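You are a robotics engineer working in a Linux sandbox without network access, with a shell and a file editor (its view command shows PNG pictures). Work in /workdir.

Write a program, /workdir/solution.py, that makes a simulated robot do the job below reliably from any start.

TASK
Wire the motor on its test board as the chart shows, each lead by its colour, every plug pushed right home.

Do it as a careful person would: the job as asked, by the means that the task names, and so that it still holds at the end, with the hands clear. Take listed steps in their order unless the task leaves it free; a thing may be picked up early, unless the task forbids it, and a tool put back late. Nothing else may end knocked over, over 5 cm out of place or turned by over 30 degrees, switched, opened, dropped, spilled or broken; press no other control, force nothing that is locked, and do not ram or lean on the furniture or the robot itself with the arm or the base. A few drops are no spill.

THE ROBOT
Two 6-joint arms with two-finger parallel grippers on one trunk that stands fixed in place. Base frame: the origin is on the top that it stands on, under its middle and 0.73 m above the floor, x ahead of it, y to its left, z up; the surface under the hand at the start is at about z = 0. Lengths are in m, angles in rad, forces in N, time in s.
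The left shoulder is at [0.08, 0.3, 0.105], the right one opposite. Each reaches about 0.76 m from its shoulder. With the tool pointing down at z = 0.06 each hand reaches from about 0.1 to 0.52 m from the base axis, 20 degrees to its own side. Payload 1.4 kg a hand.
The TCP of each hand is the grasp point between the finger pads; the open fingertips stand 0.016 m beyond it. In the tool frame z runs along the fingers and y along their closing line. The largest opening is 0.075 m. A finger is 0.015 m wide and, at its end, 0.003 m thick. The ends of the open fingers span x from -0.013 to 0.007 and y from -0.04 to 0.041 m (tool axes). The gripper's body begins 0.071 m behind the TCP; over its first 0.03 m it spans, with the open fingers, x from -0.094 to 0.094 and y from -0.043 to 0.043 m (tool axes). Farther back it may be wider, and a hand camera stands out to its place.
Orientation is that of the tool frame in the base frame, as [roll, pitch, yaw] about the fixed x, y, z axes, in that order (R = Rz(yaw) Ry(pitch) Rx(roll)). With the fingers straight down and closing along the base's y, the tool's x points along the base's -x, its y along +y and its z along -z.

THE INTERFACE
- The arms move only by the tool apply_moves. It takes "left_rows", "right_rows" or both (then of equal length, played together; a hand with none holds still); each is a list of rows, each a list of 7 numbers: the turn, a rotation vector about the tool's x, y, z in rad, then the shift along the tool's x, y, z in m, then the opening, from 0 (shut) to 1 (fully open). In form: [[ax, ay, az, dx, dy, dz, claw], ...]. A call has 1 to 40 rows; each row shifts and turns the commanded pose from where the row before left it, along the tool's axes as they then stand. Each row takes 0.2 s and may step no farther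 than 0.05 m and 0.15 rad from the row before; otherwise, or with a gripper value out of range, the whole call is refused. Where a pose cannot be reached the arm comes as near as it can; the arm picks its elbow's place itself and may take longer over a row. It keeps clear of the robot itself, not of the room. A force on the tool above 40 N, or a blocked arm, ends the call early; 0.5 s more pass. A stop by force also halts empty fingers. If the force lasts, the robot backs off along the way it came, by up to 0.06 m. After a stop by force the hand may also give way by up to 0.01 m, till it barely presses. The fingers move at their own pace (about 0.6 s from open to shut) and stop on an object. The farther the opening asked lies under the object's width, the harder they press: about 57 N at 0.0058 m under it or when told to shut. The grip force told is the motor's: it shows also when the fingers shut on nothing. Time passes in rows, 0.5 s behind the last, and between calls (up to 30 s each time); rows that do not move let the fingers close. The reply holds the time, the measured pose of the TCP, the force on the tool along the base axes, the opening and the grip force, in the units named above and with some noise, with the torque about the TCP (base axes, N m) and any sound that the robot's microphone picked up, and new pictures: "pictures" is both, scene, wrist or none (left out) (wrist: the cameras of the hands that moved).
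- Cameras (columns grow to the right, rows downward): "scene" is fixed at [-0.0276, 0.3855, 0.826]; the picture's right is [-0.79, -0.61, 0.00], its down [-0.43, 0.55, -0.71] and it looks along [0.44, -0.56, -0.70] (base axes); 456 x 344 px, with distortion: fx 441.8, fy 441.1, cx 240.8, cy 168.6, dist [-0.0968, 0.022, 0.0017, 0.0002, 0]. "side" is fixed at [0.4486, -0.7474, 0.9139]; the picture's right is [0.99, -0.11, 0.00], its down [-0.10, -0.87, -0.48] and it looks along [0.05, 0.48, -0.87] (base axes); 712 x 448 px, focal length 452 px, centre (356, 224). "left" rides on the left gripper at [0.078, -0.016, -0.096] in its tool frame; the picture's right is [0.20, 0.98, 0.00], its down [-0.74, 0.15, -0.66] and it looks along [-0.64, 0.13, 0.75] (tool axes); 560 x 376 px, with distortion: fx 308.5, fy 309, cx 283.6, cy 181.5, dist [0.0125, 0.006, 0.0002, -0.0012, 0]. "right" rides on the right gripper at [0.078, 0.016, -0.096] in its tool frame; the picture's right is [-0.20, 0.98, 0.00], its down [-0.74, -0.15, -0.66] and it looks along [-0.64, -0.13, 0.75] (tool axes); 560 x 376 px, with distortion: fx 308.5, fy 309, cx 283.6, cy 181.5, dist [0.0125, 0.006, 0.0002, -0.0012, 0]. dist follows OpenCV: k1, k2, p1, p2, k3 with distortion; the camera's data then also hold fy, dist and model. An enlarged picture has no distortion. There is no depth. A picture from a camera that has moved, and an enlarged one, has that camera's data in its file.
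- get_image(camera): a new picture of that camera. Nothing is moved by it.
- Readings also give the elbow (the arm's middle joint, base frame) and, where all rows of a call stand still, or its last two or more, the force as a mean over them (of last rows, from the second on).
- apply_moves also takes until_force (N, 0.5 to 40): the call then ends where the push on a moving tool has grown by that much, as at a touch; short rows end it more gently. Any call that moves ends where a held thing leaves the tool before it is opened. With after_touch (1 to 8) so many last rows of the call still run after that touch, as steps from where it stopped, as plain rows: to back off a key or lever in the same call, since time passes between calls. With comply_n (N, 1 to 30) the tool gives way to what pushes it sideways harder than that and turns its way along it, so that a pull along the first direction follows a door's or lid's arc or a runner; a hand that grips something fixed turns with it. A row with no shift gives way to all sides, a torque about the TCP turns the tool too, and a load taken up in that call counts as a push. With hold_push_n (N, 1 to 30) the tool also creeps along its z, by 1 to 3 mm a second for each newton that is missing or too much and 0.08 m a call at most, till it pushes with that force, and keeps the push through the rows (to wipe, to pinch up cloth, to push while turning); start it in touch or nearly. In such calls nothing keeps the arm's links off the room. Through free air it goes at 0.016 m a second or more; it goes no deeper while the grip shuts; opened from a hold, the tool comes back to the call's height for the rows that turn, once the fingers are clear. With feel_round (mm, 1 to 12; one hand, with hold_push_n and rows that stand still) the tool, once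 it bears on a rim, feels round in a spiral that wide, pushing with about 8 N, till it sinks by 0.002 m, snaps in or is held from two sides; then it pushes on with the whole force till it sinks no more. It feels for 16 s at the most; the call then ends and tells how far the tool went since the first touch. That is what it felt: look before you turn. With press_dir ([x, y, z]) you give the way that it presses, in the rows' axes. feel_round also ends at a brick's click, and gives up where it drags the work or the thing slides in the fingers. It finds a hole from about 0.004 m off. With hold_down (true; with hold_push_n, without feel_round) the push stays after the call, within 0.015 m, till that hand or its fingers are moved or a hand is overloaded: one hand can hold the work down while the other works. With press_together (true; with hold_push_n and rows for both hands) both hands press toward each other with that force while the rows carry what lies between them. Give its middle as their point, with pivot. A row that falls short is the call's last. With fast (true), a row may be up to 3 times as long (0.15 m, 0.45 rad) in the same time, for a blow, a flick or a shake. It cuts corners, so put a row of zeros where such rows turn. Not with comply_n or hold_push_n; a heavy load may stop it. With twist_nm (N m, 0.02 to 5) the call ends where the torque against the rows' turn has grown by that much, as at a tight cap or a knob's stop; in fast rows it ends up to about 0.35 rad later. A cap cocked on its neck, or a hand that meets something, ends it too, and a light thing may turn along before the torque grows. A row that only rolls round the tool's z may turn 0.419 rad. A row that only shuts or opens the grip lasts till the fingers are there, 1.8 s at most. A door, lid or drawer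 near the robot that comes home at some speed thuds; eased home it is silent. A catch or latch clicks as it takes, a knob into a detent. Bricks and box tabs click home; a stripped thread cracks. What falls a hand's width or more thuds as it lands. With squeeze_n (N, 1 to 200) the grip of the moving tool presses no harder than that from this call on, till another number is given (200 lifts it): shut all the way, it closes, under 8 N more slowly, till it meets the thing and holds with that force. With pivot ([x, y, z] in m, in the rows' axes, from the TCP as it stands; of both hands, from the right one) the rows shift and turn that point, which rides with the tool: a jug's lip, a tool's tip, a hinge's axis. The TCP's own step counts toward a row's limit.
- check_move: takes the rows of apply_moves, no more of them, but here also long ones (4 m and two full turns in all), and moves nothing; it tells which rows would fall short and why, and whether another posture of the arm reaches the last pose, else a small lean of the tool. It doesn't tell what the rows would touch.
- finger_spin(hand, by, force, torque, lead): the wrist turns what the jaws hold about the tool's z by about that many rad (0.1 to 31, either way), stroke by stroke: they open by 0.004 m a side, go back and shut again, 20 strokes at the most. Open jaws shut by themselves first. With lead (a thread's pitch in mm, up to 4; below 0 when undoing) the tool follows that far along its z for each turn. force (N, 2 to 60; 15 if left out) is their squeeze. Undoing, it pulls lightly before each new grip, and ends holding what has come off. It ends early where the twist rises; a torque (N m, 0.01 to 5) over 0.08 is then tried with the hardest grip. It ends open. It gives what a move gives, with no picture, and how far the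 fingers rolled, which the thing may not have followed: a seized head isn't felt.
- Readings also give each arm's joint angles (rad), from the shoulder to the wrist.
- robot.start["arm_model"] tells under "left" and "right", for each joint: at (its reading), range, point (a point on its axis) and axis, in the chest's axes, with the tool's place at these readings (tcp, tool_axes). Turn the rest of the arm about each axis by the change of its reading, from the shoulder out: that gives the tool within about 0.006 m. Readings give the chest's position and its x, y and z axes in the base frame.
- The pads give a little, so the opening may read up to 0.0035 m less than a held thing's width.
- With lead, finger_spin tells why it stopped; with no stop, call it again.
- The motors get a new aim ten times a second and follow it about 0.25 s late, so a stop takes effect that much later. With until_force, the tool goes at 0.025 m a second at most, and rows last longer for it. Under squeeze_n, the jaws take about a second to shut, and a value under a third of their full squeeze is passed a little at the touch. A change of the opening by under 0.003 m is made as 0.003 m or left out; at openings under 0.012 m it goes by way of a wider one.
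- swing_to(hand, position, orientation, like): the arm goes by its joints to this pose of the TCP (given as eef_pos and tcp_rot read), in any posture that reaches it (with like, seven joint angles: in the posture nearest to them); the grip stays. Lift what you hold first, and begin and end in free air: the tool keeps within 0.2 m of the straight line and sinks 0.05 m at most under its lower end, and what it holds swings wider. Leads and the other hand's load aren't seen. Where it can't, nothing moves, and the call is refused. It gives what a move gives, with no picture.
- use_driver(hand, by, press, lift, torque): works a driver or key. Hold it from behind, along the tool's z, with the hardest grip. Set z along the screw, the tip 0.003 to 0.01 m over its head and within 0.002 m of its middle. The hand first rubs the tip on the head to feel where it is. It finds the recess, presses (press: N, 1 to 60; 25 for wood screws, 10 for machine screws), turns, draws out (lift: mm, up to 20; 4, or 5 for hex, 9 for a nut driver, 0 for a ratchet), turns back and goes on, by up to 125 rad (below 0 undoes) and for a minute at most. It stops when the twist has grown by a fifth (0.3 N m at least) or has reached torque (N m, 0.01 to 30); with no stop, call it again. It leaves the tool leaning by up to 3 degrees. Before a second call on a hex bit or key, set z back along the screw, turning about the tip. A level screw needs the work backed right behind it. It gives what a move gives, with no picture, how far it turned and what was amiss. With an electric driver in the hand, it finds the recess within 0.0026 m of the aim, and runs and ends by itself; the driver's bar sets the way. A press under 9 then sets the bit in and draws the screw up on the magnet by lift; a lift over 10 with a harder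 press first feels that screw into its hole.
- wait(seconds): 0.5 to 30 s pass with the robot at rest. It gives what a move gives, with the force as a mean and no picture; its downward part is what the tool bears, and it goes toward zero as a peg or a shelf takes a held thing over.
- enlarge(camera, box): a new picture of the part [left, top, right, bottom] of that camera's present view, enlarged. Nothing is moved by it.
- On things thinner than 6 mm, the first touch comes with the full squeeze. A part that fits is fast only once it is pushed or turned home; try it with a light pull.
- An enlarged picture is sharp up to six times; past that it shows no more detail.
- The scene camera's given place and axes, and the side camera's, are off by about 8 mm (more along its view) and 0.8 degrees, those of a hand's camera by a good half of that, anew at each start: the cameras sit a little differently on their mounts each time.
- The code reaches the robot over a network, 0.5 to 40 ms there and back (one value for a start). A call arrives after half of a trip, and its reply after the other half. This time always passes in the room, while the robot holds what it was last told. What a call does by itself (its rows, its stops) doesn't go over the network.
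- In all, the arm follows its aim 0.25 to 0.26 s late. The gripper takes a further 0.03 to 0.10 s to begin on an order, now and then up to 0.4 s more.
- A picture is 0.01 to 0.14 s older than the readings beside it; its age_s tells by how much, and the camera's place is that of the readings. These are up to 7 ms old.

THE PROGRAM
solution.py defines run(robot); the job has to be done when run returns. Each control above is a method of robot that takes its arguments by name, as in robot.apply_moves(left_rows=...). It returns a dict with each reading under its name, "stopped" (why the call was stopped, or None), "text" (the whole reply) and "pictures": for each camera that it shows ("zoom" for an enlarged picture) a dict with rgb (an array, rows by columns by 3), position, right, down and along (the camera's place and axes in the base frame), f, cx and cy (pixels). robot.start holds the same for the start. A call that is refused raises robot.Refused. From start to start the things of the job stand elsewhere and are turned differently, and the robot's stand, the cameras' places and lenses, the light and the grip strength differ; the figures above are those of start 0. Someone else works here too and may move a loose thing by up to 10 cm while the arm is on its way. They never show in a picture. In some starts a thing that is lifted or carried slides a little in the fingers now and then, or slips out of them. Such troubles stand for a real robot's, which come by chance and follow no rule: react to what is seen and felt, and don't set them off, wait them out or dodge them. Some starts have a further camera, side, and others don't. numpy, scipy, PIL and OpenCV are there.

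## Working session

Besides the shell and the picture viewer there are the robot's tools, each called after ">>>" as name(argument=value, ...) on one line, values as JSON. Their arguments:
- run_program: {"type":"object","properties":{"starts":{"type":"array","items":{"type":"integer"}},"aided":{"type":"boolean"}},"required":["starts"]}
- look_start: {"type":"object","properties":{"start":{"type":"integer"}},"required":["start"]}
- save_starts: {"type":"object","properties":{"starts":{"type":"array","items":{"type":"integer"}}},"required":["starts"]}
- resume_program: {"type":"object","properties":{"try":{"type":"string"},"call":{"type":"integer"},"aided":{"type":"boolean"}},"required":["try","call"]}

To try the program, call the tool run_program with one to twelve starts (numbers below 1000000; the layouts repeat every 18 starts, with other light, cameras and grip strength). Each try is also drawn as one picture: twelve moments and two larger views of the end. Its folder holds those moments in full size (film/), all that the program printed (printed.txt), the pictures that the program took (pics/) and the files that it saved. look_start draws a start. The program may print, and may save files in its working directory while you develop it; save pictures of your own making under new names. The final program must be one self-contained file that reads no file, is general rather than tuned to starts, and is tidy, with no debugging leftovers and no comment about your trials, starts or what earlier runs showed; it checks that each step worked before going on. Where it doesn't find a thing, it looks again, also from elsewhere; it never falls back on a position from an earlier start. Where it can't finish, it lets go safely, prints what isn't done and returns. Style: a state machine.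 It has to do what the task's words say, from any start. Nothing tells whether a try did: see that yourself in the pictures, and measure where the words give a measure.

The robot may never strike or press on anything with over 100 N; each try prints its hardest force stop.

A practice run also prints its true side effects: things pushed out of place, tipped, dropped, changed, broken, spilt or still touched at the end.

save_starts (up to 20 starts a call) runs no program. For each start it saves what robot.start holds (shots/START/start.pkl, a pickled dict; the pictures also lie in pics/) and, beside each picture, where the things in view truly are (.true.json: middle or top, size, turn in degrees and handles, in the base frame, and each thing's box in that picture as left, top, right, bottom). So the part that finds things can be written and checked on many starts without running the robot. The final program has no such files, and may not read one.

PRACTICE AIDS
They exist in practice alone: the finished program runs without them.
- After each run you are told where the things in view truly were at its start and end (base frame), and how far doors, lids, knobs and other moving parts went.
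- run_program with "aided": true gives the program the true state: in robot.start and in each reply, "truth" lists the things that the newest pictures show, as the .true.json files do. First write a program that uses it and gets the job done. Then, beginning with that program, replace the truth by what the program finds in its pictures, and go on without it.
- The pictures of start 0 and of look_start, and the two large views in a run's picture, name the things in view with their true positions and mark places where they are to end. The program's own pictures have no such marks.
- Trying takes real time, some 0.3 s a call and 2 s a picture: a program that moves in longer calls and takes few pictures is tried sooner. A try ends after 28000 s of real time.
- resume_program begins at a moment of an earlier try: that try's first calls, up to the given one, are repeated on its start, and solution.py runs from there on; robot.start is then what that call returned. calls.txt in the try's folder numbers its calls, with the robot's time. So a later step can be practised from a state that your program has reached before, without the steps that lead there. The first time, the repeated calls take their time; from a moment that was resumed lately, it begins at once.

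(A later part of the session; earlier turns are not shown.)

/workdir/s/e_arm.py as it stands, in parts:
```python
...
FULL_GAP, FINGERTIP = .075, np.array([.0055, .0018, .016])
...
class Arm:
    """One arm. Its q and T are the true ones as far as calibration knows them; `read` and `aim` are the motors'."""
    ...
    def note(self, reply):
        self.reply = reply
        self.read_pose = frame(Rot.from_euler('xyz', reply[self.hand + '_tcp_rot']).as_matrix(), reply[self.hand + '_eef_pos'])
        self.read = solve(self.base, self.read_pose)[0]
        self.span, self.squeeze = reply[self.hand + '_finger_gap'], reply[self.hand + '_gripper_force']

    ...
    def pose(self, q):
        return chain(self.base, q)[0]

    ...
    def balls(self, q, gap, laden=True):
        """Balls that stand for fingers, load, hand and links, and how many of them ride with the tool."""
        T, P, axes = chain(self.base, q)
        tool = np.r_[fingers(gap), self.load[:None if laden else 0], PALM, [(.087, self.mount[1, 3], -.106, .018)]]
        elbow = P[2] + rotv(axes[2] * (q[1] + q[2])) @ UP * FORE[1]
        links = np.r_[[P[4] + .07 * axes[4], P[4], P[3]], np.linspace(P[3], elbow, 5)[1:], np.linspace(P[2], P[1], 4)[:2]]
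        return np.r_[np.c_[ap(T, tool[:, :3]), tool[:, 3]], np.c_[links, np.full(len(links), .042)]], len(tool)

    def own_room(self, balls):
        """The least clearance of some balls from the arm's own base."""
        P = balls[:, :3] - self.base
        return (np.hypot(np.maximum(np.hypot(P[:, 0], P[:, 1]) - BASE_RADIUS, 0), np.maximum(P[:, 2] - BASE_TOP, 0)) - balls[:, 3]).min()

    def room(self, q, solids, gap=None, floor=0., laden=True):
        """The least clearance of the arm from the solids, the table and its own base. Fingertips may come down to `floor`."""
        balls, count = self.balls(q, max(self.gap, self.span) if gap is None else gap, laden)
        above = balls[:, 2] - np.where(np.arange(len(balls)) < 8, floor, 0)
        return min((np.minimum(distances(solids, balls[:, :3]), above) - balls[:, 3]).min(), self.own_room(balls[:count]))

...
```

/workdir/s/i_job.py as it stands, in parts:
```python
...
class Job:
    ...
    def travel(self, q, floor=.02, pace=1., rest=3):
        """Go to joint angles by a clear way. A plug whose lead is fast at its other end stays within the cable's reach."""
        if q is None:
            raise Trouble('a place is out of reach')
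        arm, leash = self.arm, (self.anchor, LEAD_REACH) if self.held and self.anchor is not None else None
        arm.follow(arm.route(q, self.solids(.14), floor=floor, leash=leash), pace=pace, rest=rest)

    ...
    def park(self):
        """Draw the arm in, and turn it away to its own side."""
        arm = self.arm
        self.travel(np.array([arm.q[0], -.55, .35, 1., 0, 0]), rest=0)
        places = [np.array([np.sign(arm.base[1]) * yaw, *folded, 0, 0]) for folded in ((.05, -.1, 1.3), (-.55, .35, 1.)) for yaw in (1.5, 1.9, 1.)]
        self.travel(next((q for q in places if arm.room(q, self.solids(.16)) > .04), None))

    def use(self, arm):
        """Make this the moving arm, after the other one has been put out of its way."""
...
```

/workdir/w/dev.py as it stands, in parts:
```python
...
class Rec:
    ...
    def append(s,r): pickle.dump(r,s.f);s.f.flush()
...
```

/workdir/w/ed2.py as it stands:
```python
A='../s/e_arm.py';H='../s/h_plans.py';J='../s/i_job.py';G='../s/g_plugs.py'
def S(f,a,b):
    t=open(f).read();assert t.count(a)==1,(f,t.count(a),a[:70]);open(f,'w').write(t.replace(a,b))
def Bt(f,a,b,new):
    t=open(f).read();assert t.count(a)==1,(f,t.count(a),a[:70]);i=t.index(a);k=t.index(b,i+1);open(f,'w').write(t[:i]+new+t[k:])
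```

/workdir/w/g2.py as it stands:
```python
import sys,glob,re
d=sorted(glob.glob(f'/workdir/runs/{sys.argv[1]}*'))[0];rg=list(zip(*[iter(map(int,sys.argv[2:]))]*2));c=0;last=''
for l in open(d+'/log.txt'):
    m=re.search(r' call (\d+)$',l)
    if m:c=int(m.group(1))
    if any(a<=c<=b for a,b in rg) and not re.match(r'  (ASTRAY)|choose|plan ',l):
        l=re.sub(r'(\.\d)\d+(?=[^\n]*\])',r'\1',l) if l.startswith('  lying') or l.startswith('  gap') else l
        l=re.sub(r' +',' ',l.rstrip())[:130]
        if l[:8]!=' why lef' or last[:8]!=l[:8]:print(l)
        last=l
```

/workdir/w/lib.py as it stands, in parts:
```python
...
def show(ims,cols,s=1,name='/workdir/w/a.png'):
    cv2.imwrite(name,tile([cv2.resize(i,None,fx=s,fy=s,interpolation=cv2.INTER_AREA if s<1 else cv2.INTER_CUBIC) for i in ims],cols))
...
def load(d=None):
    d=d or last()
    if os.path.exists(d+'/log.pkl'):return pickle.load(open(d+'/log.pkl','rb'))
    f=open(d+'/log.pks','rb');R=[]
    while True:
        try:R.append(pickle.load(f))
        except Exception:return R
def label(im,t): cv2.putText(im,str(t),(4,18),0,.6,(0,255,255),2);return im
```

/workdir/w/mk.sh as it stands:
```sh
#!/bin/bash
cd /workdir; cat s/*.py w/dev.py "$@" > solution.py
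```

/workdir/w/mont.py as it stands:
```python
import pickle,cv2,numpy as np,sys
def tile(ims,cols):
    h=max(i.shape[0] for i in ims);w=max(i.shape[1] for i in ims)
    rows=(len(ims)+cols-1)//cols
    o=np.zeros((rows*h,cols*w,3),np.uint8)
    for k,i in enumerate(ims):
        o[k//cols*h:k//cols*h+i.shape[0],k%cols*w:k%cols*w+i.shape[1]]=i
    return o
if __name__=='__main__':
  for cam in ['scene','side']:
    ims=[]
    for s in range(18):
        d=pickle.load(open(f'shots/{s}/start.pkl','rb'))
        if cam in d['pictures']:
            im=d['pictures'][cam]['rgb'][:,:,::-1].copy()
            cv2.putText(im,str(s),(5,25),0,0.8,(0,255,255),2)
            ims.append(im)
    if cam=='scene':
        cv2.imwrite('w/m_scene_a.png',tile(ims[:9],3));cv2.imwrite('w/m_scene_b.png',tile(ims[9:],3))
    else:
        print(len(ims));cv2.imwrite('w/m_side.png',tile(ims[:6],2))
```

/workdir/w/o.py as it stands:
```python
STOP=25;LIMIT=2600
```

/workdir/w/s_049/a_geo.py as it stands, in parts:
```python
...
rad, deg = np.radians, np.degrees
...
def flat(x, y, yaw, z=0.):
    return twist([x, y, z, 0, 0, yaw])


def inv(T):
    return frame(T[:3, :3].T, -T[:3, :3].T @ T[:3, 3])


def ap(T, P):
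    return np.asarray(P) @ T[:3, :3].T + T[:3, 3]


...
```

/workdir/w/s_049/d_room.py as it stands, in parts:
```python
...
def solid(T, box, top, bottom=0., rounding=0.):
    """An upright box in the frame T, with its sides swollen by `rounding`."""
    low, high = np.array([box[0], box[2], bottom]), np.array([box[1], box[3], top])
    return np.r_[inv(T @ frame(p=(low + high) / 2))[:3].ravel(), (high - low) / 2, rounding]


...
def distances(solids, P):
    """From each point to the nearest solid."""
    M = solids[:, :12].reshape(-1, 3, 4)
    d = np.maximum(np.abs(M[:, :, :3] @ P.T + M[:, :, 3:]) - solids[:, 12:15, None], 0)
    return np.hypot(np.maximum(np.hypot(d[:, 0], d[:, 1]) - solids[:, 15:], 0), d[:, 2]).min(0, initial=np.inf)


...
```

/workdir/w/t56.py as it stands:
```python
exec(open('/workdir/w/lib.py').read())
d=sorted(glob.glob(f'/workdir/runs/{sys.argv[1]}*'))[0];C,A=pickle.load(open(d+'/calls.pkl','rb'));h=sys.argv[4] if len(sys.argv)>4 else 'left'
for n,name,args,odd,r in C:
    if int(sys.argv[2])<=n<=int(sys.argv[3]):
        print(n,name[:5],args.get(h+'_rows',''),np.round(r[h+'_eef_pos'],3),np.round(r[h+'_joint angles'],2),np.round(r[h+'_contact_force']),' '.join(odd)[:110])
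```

View /workdir/runs/052_start64/film.png

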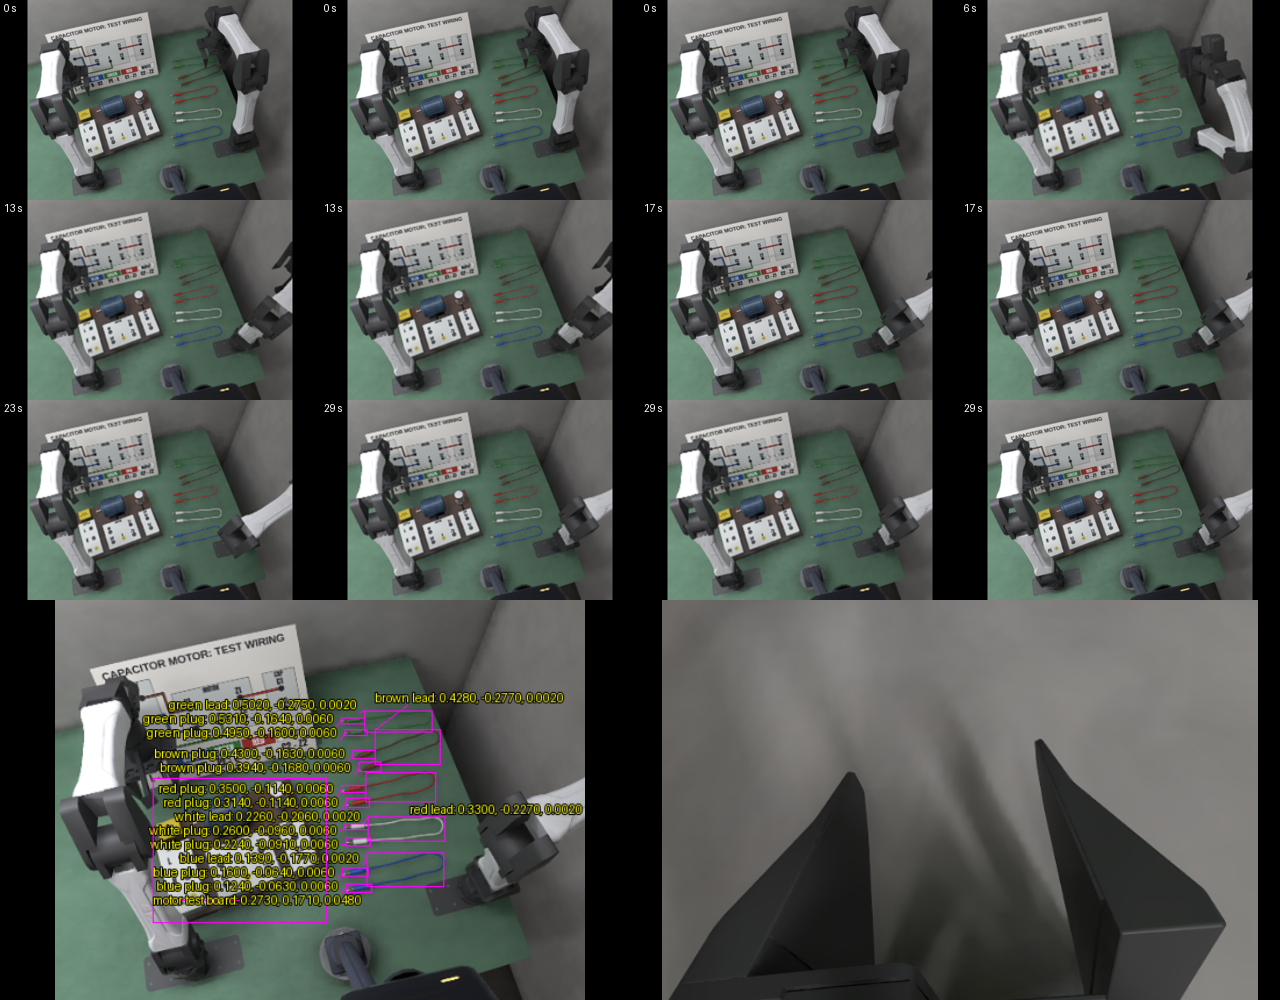

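```bash
cd /workdir; cat > w/t64.py <<'E'
exec(open('/workdir/w/lib.py').read())
class Rb:
    start=pickle.load(open('/workdir/shots/1/start.pkl','rb'))
for d in sorted(glob.glob('/workdir/runs/052*')):
    C,A=pickle.load(open(d+'/calls.pkl','rb'))
    for n,name,args,odd,r in C:
        if n<32 and r['stopped']:
            h='left' if 'left_rows' in args else 'right';a=Arm(Rb,h);a.note(r);b,c=a.balls(a.read,FULL_GAP);i=np.argmax(np.abs(b[:,1])+b[:,3])
            print(d[-7:],n,h,a.read.round(2),i,c,b[i].round(3),round(abs(b[i,1])+b[i,3],3),r['stopped'][30:75])
ims=[]
for s in range(18):
    f=f'/workdir/shots/{s}/pics/000_scene.png'
    if os.path.exists(f):ims.append(label(cv2.imread(f),s))
    else:print(s,os.listdir(f'/workdir/shots/{s}/pics')[:5])
show(ims,5,.85)
E
python3 w/t64.py
```

```text
start40 7 right [-1.02 -0.17 -0.03  1.38  0.18 -0.02] 27 27 [ 0.215 -0.554  0.431  0.042] 0.596 : the arm was blocked (forearm on something o
start40 15 right [-1.27 -0.23 -0.05  1.44  0.07 -0.01] 27 27 [ 0.14  -0.56   0.448  0.042] 0.602  the arm was blocked (forearm on something ou
start40 23 right [-1.36 -0.29  0.01  1.38  0.04  0.  ] 27 27 [ 0.113 -0.554  0.449  0.042] 0.596  the arm was blocked (forearm on something ou
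start40 30 right [-1.4  -0.29  0.01  1.37  0.04  0.03] 27 27 [ 0.104 -0.555  0.45   0.042] 0.597  the arm was blocked (forearm on something ou
start41 6 left [ 0.67 -0.34  0.1   1.29 -0.1   0.02] 14 27 [0.252 0.5   0.325 0.015] 0.515  the force on the tool passed its limit at 40
start47 7 right [-1.06 -0.16 -0.06  1.42  0.31 -0.09] 27 27 [ 0.205 -0.557  0.434  0.042] 0.599 : the arm was blocked (forearm on something o
start47 15 right [-1.32 -0.22 -0.07  1.5   0.23 -0.06] 27 27 [ 0.127 -0.561  0.447  0.042] 0.603  the force on the tool passed its limit at 44
start47 22 right [-1.35 -0.48  0.28  1.06  0.01  0.  ] 15 27 [ 0.072 -0.57   0.332  0.015] 0.585  the force on the tool passed its limit at 40
start47 28 right [-1.41 -0.23 -0.09  1.52  0.05  0.  ] 27 27 [ 0.101 -0.563  0.452  0.042] 0.605  the force on the tool passed its limit at 44
start54 7 left [ 0.76 -0.31  0.09  1.3  -0.05 -0.  ] 14 27 [0.232 0.525 0.322 0.015] 0.54  the force on the tool passed its limit at 40
start54 15 left [ 1.31 -0.19 -0.02  1.4  -0.12  0.09] 27 27 [0.135 0.581 0.43  0.042] 0.623 the force on the tool passed its limit at 40 
start54 23 left [ 1.41 -0.26  0.11  1.14 -0.03  0.02] 14 27 [0.064 0.615 0.321 0.015] 0.63 the force on the tool passed its limit at 40 
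start64 7 right [-1.02 -0.18 -0.04  1.4   0.29 -0.09] 27 27 [ 0.212 -0.548  0.435  0.042] 0.59 : the arm was blocked; the commanded pose is 
start64 15 right [-1.27 -0.26 -0.03  1.46  0.22 -0.04] 27 27 [ 0.137 -0.551  0.447  0.042] 0.593  the force on the tool passed its limit at 44
start64 23 right [-1.37 -0.29 -0.03  1.47  0.12  0.01] 27 27 [ 0.111 -0.549  0.451  0.042] 0.591  the force on the tool passed its limit at 40
start64 30 right [-1.41 -0.27 -0.05  1.48  0.06  0.02] 27 27 [ 0.102 -0.554  0.454  0.042] 0.596  the force on the tool passed its limit at 42
start71 7 right [-1.02 -0.17 -0.02  1.36  0.19 -0.03] 27 27 [ 0.215 -0.554  0.431  0.042] 0.596 : the arm was blocked; the commanded pose is 
start71 15 right [-1.28 -0.24 -0.03  1.42  0.1  -0.02] 27 27 [ 0.139 -0.558  0.446  0.042] 0.6  the force on the tool passed its limit at 40
start71 23 right [-1.38 -0.27 -0.02  1.42  0.04  0.  ] 27 27 [ 0.109 -0.556  0.45   0.042] 0.598  the arm was blocked (forearm on something ou
start71 30 right [-1.4  -0.45  0.25  1.08  0.    0.02] 15 27 [ 0.058 -0.576  0.329  0.015] 0.591  the force on the tool passed its limit at 40
start82 7 right [-1.02 -0.18 -0.03  1.4   0.27 -0.07] 27 27 [ 0.213 -0.55   0.433  0.042] 0.592 : the force on the tool passed its limit at 4
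start82 15 right [-1.24 -0.29 -0.01  1.42  0.23 -0.06] 27 27 [ 0.142 -0.541  0.453  0.042] 0.583  the force on the tool passed its limit at 43
start82 23 right [-1.36 -0.27 -0.05  1.48  0.14  0.01] 27 27 [ 0.114 -0.551  0.453  0.042] 0.593  the force on the tool passed its limit at 43
start82 30 right [-1.41 -0.26 -0.07  1.51  0.06  0.01] 27 27 [ 0.101 -0.554  0.455  0.042] 0.596  the force on the tool passed its limit at 42
start89 7 right [-1.02 -0.17 -0.03  1.36  0.2  -0.03] 27 27 [ 0.217 -0.554  0.432  0.042] 0.596 : the arm was blocked (hand on something outs
start89 14 right [-1.12 -0.42  0.22  1.08 -0.01  0.  ] 15 27 [ 0.136 -0.574  0.333  0.015] 0.589  the force on the tool passed its limit at 40
start89 22 right [-1.3  -0.28  0.    1.38  0.09  0.01] 27 27 [ 0.13  -0.554  0.448  0.042] 0.596  the force on the tool passed its limit at 40
start89 29 right [-1.38 -0.28 -0.01  1.43  0.04  0.01] 27 27 [ 0.111 -0.556  0.449  0.042] 0.598  the arm was blocked (forearm on something ou
```

View /workdir/w/a.png

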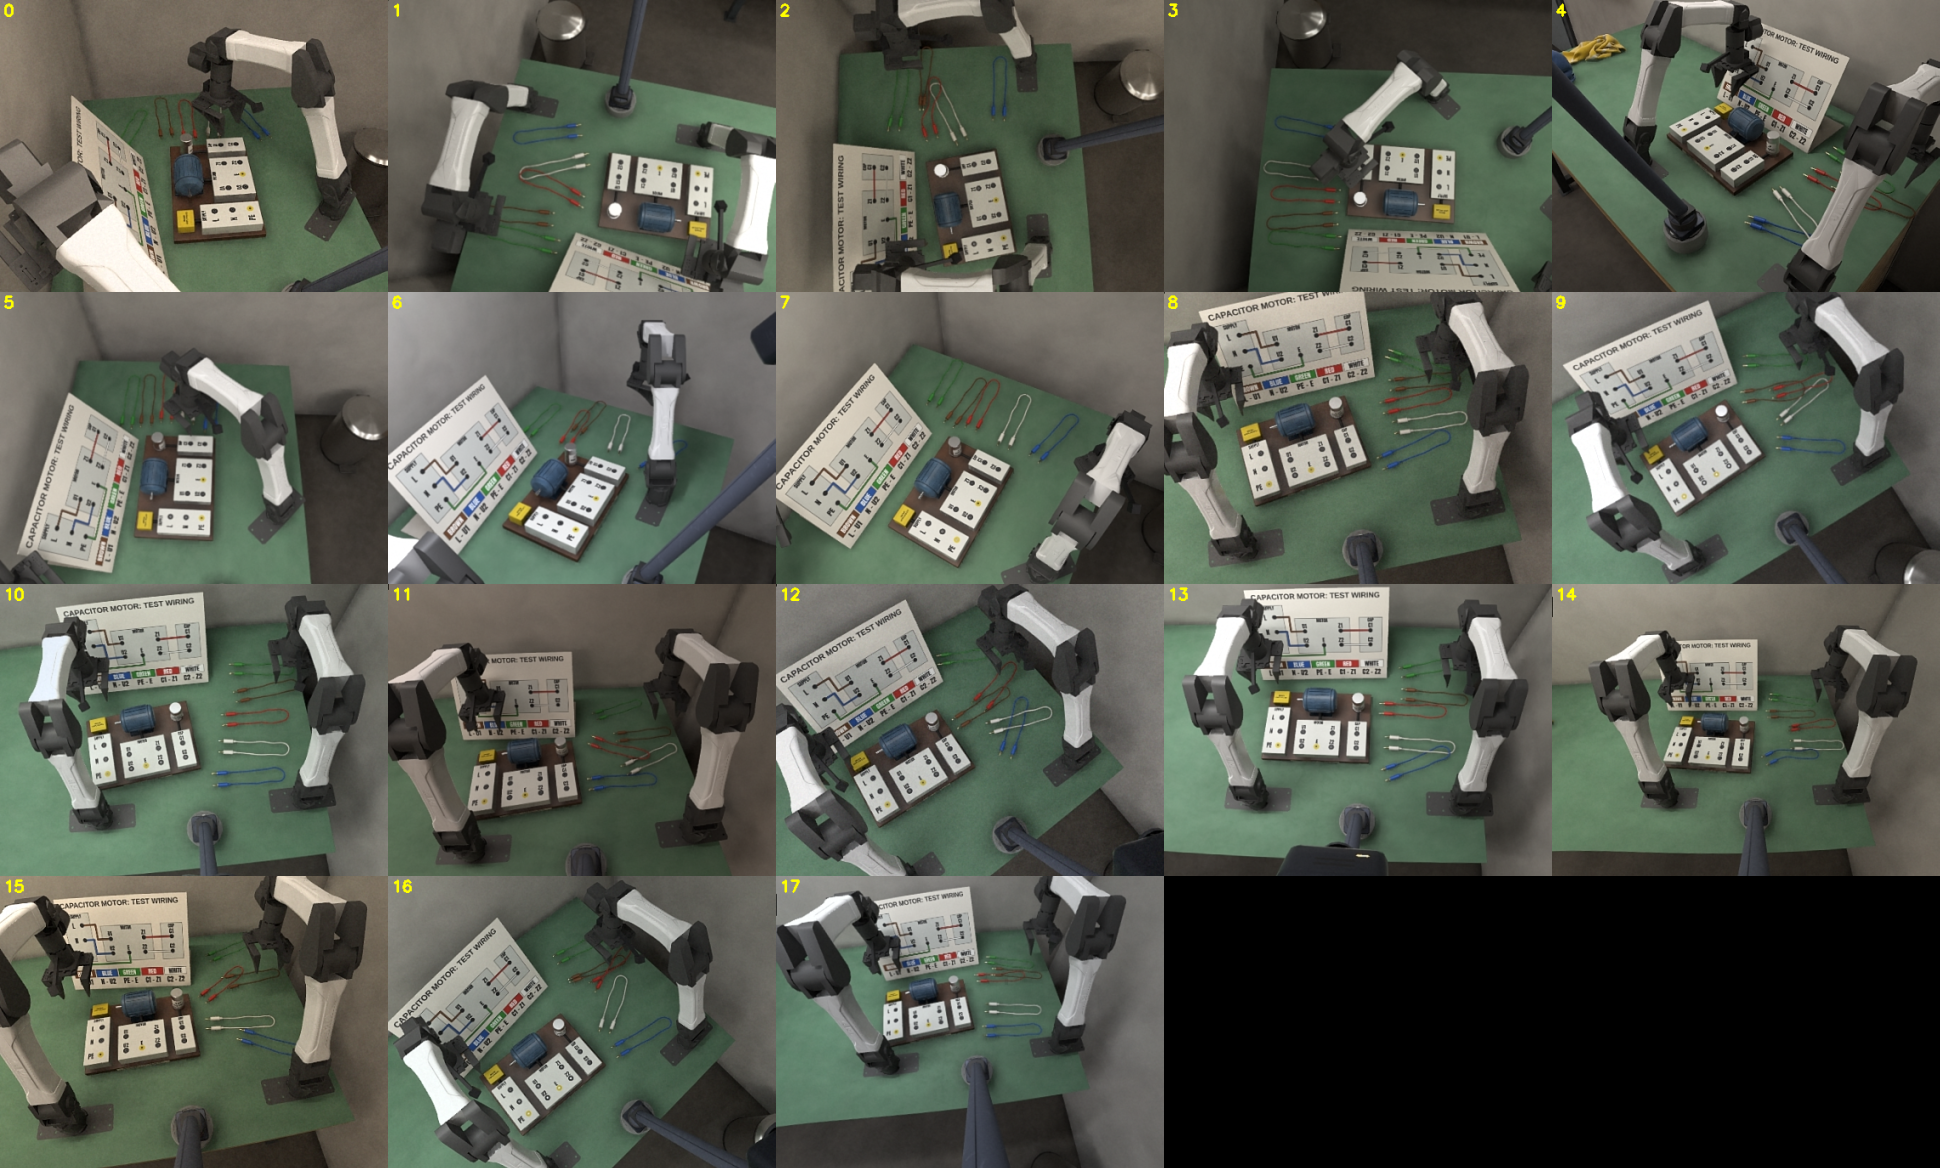

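```bash
cd /workdir; cat > w/t65.py <<'E'
exec(open('/workdir/w/lib.py').read())
import re
class Rb:
    start=pickle.load(open('/workdir/shots/1/start.pkl','rb'))
for d in sorted(glob.glob('/workdir/runs/04[4-9]*'))+['/workdir/runs/052_start41']:
    try:C,A=pickle.load(open(d+'/calls.pkl','rb'))
    except Exception:continue
    l=[l for l in open(d+'/log.txt') if l.startswith('cal ')]
    if not l or len(C)<200:continue
    m=re.search(r'\] \[(.*)\] (\S+)$',l[0]);x,y=map(float,m.group(1).split());yaw=float(m.group(2));B=flat(x,y,rad(yaw));T=flat(x,y,rad(-45 if yaw>-62 else -90 if yaw<-76 else yaw));out=[]
    for h in('left','right'):
        a=Arm(Rb,h);ex=[]
        for n,name,args,odd,r in C:
            a.note(r);b,c=a.balls(a.read,a.span);p=ap(inv(T),b[:,:3]);ex.append([(p[:,0]+b[:,3]).max(),(p[:,1]+b[:,3]).max()])
        ex=np.array(ex);out.append(f'{h} x {ex[:,0].max():.2f}@{C[ex[:,0].argmax()][0]} y {ex[:,1].max():.2f}@{C[ex[:,1].argmax()][0]} last {ex[-1].round(2)}')
    print(d[14:],round(x,3),round(y,3),round(yaw),*out,[ (n,r['stopped'][-90:-45]) for n,name,args,odd,r in C if r['stopped'] and 'outside' in r['stopped']][:3])
E
python3 w/t65.py; cat shots/0/pics/000_scene.true.json | head -c 1500
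```

```text
044_start15 0.306 0.126 -88 left x 0.41@1168 y 0.25@2 last [-0.06 -0.  ] right x 0.63@470 y 0.37@552 last [0.61 0.  ] []
044_start16 0.288 0.123 -92 left x 0.41@1688 y 0.27@2 last [-0.06  0.02] right x 0.63@89 y 0.37@857 last [0.62 0.01] []
044_start18 0.357 -0.162 -48 left x -0.28@2 y 0.40@879 last [-0.43  0.4 ] right x 0.46@1266 y 0.29@2204 last [0.1  0.19] [(929, 'he arm was blocked (hand on something outside')]
044_start20 0.275 0.158 -84 left x 0.44@1092 y 0.28@2 last [-0.03  0.02] right x 0.66@923 y 0.28@2 last [0.66 0.04] []
044_start24 0.29 -0.175 -90 left x -0.36@16 y 0.27@2 last [-0.36  0.03] right x 0.56@2 y 0.34@1399 last [0.31 0.  ] []
044_start28 0.259 0.168 -84 left x 0.46@1634 y 0.30@441 last [-0.02  0.05] right x 0.67@372 y 0.30@2 last [0.66 0.05] []
044_start32 0.265 0.167 -95 left x 0.44@2004 y 0.29@2 last [-0.02  0.04] right x 0.67@321 y 0.29@2 last [0.67 0.05] []
044_start35 0.271 0.168 -84 left x 0.41@561 y 0.28@2 last [-0.02  0.02] right x 0.70@823 y 0.28@2 last [0.64 0.04] []
049_start21 0.352 -0.16 -48 left x -0.28@2 y 0.40@986 last [-0.42  0.4 ] right x 0.47@1291 y 0.24@161 last [ 0.17 -0.22] []
049_start25 0.317 -0.15 -50 left x -0.25@2 y 0.42@178 last [-0.39  0.42] right x 0.49@1245 y 0.28@591 last [ 0.21 -0.2 ] []
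049_start26 0.29 0.125 -80 left x 0.43@1555 y 0.27@2 last [-0.06  0.02] right x 0.63@321 y 0.36@598 last [0.62 0.01] []
049_start27 0.328 0.133 -85 left x 0.44@1484 y 0.27@1214 last [-0.05 -0.03] right x 0.64@259 y 0.32@556 last [ 0.62 -0.02] []
049_start29 0.276 0.177 -84 left x 0.46@1244 y 0.28@2 last [-0.01  0.02] right x 0.68@312 y 0.28@2 last [0.68 0.05] []
049_start31 0.299 0.135 -91 left x 0.42@1196 y 0.26@2 last [-0.05 -0.01] right x 0.64@354 y 0.31@753 last [0.61 0.01] []
049_start34 0.289 0.123 -92 left x 0.42@1343 y 0.27@2 last [-0.06  0.02] right x 0.63@148 y 0.37@697 last [0.62 0.01] []
049_start46 0.261 0.17 -83 left x 0.47@1317 y 0.29@2 last [ 0.12 -0.09] right x 0.67@277 y 0.30@2 last [0.67 0.06] []
049_start53 0.27 0.166 -84 left x 0.46@1516 y 0.29@2240 last [ 0.1 -0.1] right x 0.67@219 y 0.28@2 last [0.64 0.05] []
052_start41 0.336 -0.134 -45 left x -0.25@2 y 0.41@165 last [-0.47  0.41] right x 0.51@744 y 0.23@590 last [ 0.24 -0.29] []
{"time_s": 0.0, "things": [{"name": "brown lead", "centre": [0.694, -0.322, 0.002], "corners": [[0.616, -0.277, 0.006], [0.74, -0.382, 0.002], [0.761, -0.36, 0.002], [0.64, -0.25, 0.006]], "top_z": 0.006, "box": [181, 115, 201, 150]}, {"name": "brown plug", "centre": [0.597, -0.26, 0.006], "size": [0.012, 0.012, 0.055], "yaw": 55.0, "tilt": 90, "foot_top_z": [0.0, 0.012], "box": [199, 148, 204, 162]}, {"name": "brown plug", "centre": [0.621, -0.233, 0.006], "size": [0.012, 0.012, 0.055], "yaw": 50.0, "tilt": 90, "foot_top_z": [0.0, 0.012], "box": [186, 150, 191, 164]}, {"name": "blue lead", "centre": [0.467, -0.482, 0.002], "corners": [[0.38, -0.461, 0.006], [0.529, -0.527, 0.002], [0.541, -0.501, 0.002], [0.395, -0.429, 0.006]], "top_z": 0.006, "box": [283, 128, 308, 154]}, {"name": "blue plug", "centre": [0.357, -0.451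, 0.006], "size": [0.012, 0.012, 0.055], "yaw": 67.0, "tilt": 90, "foot_top_z": [0.0, 0.012], "box": [307, 149, 320, 162]}, {"name": "blue plug", "centre": [0.372, -0.418, 0.006], "size": [0.012, 0.012, 0.055], "yaw": 67.0, "tilt": 90, "foot_top_z": [0.0, 0.012], "box": [297, 154, 308, 167]}, {"name": "green lead", "centre": [0.72, -0.214, 0.002], "corners": [[0.737, -0.288, 0.002], [0.765, -0.277, 0.002], [0.701, -0.127, 0.006], [0.668, -0.141, 0.006]], "top_z": 0.006, "box": [142, 129, 174, 168]}, {"name": "green plug", "centre": [0.657, -0.118, 0.006], "size": [0.012, 0.012, 0.055], "yaw": 30.0, "tilt": 90, "foot_top_z": [0.0, 0.012]}, {"name": "green plug"
```

```bash
cd /workdir/w; cat > e.py <<'E'
from ed2 import *
Bt(J,"    def park(self):","    def use(",'''    def park(self):
        """Draw the arm in and turn it to its own side; less far if that is toward the walls of the corner that the table stands in."""
        arm = self.arm
        walls = np.array([solid(self.B, (-2, 2, .36, 2), 2.), solid(self.B, (.76, 2, -2, 2), 2.)])
        places = np.array([(.6, -.55, .35, 1., 0, 0), (.3, -.7, .35, 1.2, 0, 0), (.15, -.85, .35, 1.25, 0, 0)]) * [np.sign(arm.base[1]), 1, 1, 1, 1, 1]
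        q = next((q for q in places if arm.room(q, walls) > .02), places[-1])
        self.travel(np.r_[arm.q[0], q[1:]], rest=0)
        self.travel(q)

''')
E
python3 e.py; cd ..; cat > w/t66.py <<'E'
exec(open('/workdir/w/lib.py').read())
class Rb:
    start=pickle.load(open('/workdir/shots/1/start.pkl','rb'))
for x,y,yaw in [(.357,-.162,-48),(.317,-.15,-50),(.336,-.134,-45),(.29,-.175,-90),(.306,.126,-88),(.265,.167,-95),(.276,.177,-84),(.29,.125,-80)]:
    B=flat(x,y,rad(yaw));walls=np.array([solid(B, (-2, 2, .36, 2), 2.), solid(B, (.76, 2, -2, 2), 2.)])
    for h in('left','right'):
        arm=Arm(Rb,h);places = np.array([(.6, -.55, .35, 1., 0, 0), (.3, -.7, .35, 1.2, 0, 0), (.15, -.85, .35, 1.25, 0, 0)]) * [np.sign(arm.base[1]), 1, 1, 1, 1, 1]
        o=[]
        for q in places:
            b,c=arm.balls(q,FULL_GAP);o.append(((distances(walls,b[:,:3])-b[:,3]).min().round(3),arm.own_room(b[:c]).round(3),arm.pose(q)[:3,3].round(2)))
        print(x,y,yaw,h,*[f'{a} {b} {c}' for a,b,c in o],sep=' | ')
E
python3 w/t66.py; python3 w/g2.py 052_start41 170 260 455 480 755 790
```

```text
0.357 | -0.162 | -48 | left | -0.006 0.077 [0.26 0.44 0.23] | 0.053 0.072 [0.24 0.35 0.24] | 0.095 0.074 [0.21 0.32 0.25]
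0.357 | -0.162 | -48 | right | 0.549 0.077 [ 0.26 -0.44  0.23] | 0.512 0.072 [ 0.24 -0.35  0.24] | 0.518 0.074 [ 0.21 -0.32  0.25]
0.317 | -0.15 | -50 | left | -0.009 0.077 [0.26 0.44 0.23] | 0.047 0.072 [0.24 0.35 0.24] | 0.089 0.074 [0.21 0.32 0.25]
0.317 | -0.15 | -50 | right | 0.521 0.077 [ 0.26 -0.44  0.23] | 0.487 0.072 [ 0.24 -0.35  0.24] | 0.495 0.074 [ 0.21 -0.32  0.25]
0.336 | -0.134 | -45 | left | -0.015 0.077 [0.26 0.44 0.23] | 0.032 0.072 [0.24 0.35 0.24] | 0.074 0.074 [0.21 0.32 0.25]
0.336 | -0.134 | -45 | right | 0.56 0.077 [ 0.26 -0.44  0.23] | 0.52 0.072 [ 0.24 -0.35  0.24] | 0.522 0.074 [ 0.21 -0.32  0.25]
0.29 | -0.175 | -90 | left | 0.334 0.077 [0.26 0.44 0.23] | 0.368 0.072 [0.24 0.35 0.24] | 0.408 0.074 [0.21 0.32 0.25]
0.29 | -0.175 | -90 | right | 0.334 0.077 [ 0.26 -0.44  0.23] | 0.368 0.072 [ 0.24 -0.35  0.24] | 0.408 0.074 [ 0.21 -0.32  0.25]
0.306 | 0.126 | -88 | left | 0.34 0.077 [0.26 0.44 0.23] | 0.377 0.072 [0.24 0.35 0.24] | 0.419 0.074 [0.21 0.32 0.25]
0.306 | 0.126 | -88 | right | 0.135 0.077 [ 0.26 -0.44  0.23] | 0.215 0.072 [ 0.24 -0.35  0.24] | 0.25 0.074 [ 0.21 -0.32  0.25]
0.265 | 0.167 | -95 | left | 0.33 0.077 [0.26 0.44 0.23] | 0.355 0.072 [0.24 0.35 0.24] | 0.393 0.074 [0.21 0.32 0.25]
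0.265 | 0.167 | -95 | right | 0.092 0.077 [ 0.26 -0.44  0.23] | 0.171 0.072 [ 0.24 -0.35  0.24] | 0.202 0.074 [ 0.21 -0.32  0.25]
0.276 | 0.177 | -84 | left | 0.296 0.077 [0.26 0.44 0.23] | 0.339 0.072 [0.24 0.35 0.24] | 0.384 0.074 [0.21 0.32 0.25]
0.276 | 0.177 | -84 | right | 0.088 0.077 [ 0.26 -0.44  0.23] | 0.168 0.072 [ 0.24 -0.35  0.24] | 0.205 0.074 [ 0.21 -0.32  0.25]
0.29 | 0.125 | -80 | left | 0.286 0.077 [0.26 0.44 0.23] | 0.335 0.072 [0.24 0.35 0.24] | 0.379 0.074 [0.21 0.32 0.25]
0.29 | 0.125 | -80 | right | 0.151 0.077 [ 0.26 -0.44  0.23] | 0.23 0.072 [ 0.24 -0.35  0.24] | 0.268 0.074 [ 0.21 -0.32  0.25]
rear brown L call 186
 hold ('L',) right 29 0.57
 site [ 0.156 -0.089 0.028] -167 [60.621 14. ]
 wall [0.3 2.6]
TROUBLE a move was stopped: stopped in row 5 (right hand): the held thing left the tool; the commanded pose is now the measured on
drop brown L call 209
locate brown L call 213
 located [-0.823 2.004 0.152] 0.3 10 10 10 8 10 10 8 10 10 8
seek brown L call 216
TROUBLE the brown plug is out of reach
seek brown L call 232
TROUBLE the brown plug is out of reach
unplug brown L call 242
 hold ('U1',) right 29 0.6
 board [-1.317 0.607 -0.261] [0.054 0.042 0.173] 10 10 0 6 3 10 10 10 4 0
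 out U1 0.4 0.74
 regripped 0.0105 [-0.1 -0.6 -0.3 0. 0.4 -0.3]
 pull 3 [-1. -0.6 15.6 -0. 0.5 -0.3] 0.0105
 pull 5 [-1.5 -0.6 15.4 -0.2 0.6 -0.2] 0.0105
 pull 7 [-1.8 -0.4 14.7 -0.1 0.6 -0. ] 0.0105
 pull 9 [-2.1 -0.3 13.3 -0.3 0.7 0. ] 0.0105
 pull 11 [-27.2 -20.3 -22.5 -5.5 7.7 -0.1] 0.0105
rear blue U2 call 464
 hold ('U2',) right 29 0.83
 site [ 0.156 -0.089 0.028] 180 [66. 19.249]
TROUBLE a move was stopped: stopped in row 7 (right hand): the held thing left the tool; the commanded pose is now the measured on
drop blue U2 call 467
locate blue U2 call 471
 located [-1.075 2.092 0.269] 0.4 8 10 10 8 10 10 10 10 10 10
seek blue U2 call 474
 plan right [ 0.188 -0.093 0.006] -174 1.94 1 [ 0. 0. -5.] 0
approach blue U2 call 477
 lying True [ 3.7 -4.9 0. ] 5 1.9 fit [-1.5 2.4 7.1] [-1.2 9.9] 0.66
rear green E call 767
 hold ('E',) right 29 0.97
 site [ 0.156 -0.089 0.028] 180 [72. 35.037]
TROUBLE a move was stopped: stopped in row 8 (right hand): the held thing left the tool; the commanded pose is now the measured on
drop green E call 770
locate green E call 774
 located [-0.855 1.602 0.273] 0.3 6 7 10 6 8 10 0 10 10 10
seek green E call 777
 plan right [0.223 0.104 0.006] -166 1.97 1 [ 0. -15. 5.] 30
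approach green E call 780
 lying True [-1.0 1.3 -0. ] 1 1.9 fit [ 1.6 -0.3 -2.9] [0.9 0.0] 0.78
pick green E call 784
 lying True [-1.8 3.9 2.9] 0 2.0 fit [ 0.9 -0.4 -2.0] [1.1 0.4] 0.84
 gap 0.0 [ 0.5 3.7 -3.6] 0.07 -6.8
 grip 0.0105 [ 0.751 0.716 11.429] 96
```

```bash
cd /workdir; bash w/mk.sh w/o.py; python3 w/t56.py 052_start41 180 212 right; python3 w/t56.py 052_start41 458 468 right; python3 w/t56.py 052_start41 760 771 right; python3 w/f.py 052_start41 film 4 .8 0 16
```

```text
181 apply 8 [0.135 0.04  0.018] [1.21 0.31 0.   1.92 0.92 1.52 1.91] [ 2. -1.  5.] 
182 apply 5 [0.136 0.044 0.018] [1.21 0.3  0.   1.92 0.9  1.52 1.91] [1. 0. 7.] 
184 apply 7 [0.135 0.04  0.051] [1.21 0.26 0.   1.84 1.04 1.52 1.91] [-0. -1. -1.] 
188 apply 40 [0.143 0.024 0.277] [ 1.34  0.16  0.    1.03  1.49  1.6  -0.03] [ 1. -0.  0.] 
190 apply 8 [ 0.21  -0.078  0.36 ] [ 1.   -0.18  0.    1.1   1.44  1.61 -0.01] [-0. -0.  1.] 
192 apply 8 [ 0.316 -0.189  0.378] [ 0.43 -0.13  0.    0.98  1.46  1.6  -0.02] [-1.  1. -2.] 
194 apply 17 [ 0.417 -0.34   0.089] [-0.1   0.29  0.    1.62  1.01  1.71  0.44] [-0. -0.  1.] 
196 apply 6 [ 0.413 -0.336  0.058] [-0.09  0.29  0.    1.75  0.88  1.72  0.46] [ 1. -0.  1.] 
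198 apply 2 [ 0.412 -0.334  0.056] [-0.08  0.29  0.    1.75  0.88  1.72  0.46] [ 1. -0. -0.] 
200 apply 6 [ 0.403 -0.329  0.053] [-0.07  0.26  0.    1.8   0.87  1.72  0.47] [ 4. -2. -0.] 
202 apply 5 [ 0.403 -0.329  0.053] [-0.07  0.26  0.    1.8   0.87  1.72  0.47] [ 3. -1.  1.] 
204 apply 5 [ 0.398 -0.326  0.06 ] [-0.06  0.24  0.    1.79  0.91  1.72  0.47] [ 2. -1. -0.] 
206 apply 6 [ 0.387 -0.323  0.068] [-0.06  0.21  0.    1.8   0.95  1.72  0.48] [ 2. -0.  0.] 
208 apply 5 [ 0.377 -0.316  0.075] [-0.04  0.17  0.    1.82  0.98  1.72  0.5 ] [ 1.  0. -1.] 
210 swing  [ 0.377 -0.316  0.075] [-0.04  0.17  0.    1.82  0.98  1.72  0.5 ] [-1.  0.  1.] 
211 apply 5 [ 0.377 -0.316  0.075] [-0.04  0.17  0.    1.82  0.98  1.72  0.5 ] [ 1.  0. -0.] 
459 apply 8 [ 0.432 -0.352  0.015] [-0.21  0.67  0.    1.39  1.16  1.56  0.58] [-0. -2.  6.] 
460 apply 5 [ 0.431 -0.352  0.015] [-0.21  0.67  0.    1.39  1.16  1.56  0.58] [ 0. -0.  6.] 
462 apply 8 [ 0.43  -0.351  0.045] [-0.21  0.65  0.    1.3   1.28  1.56  0.58] [ 1. -0. -1.] 
466 apply 7 [ 0.41  -0.345  0.082] [-0.09  0.22  0.    1.75  0.92  1.82  0.66] [ 1. -1.  0.] 
468 swing  [ 0.411 -0.346  0.082] [-0.09  0.22  0.    1.75  0.92  1.82  0.66] [-0. -0. -0.] 
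760 apply 2 [ 0.604 -0.182  0.026] [0.19 0.92 0.   0.91 0.88 1.66 0.78] [-1.  0.  1.] 
762 apply 6 [ 0.603 -0.182  0.019] [0.19 0.94 0.   0.91 0.87 1.66 0.78] [-5. -1.  6.] 
763 apply 5 [ 0.605 -0.183  0.017] [0.18 0.95 0.   0.9  0.87 1.66 0.78] [-4. -1.  4.] 
765 apply 11 [ 0.602 -0.183  0.048] [0.18 0.95 0.   0.76 1.02 1.66 0.78] [-3. -1. -2.] 
769 apply 14 [ 0.534 -0.262  0.078] [0.11 0.54 0.   1.35 0.84 1.83 0.74] [ 1.  0. -0.] 
771 swing  [ 0.534 -0.261  0.078] [0.11 0.54 0.   1.35 0.84 1.83 0.74] [ 0. -0.  0.] 
/workdir/runs/052_start41 46
```

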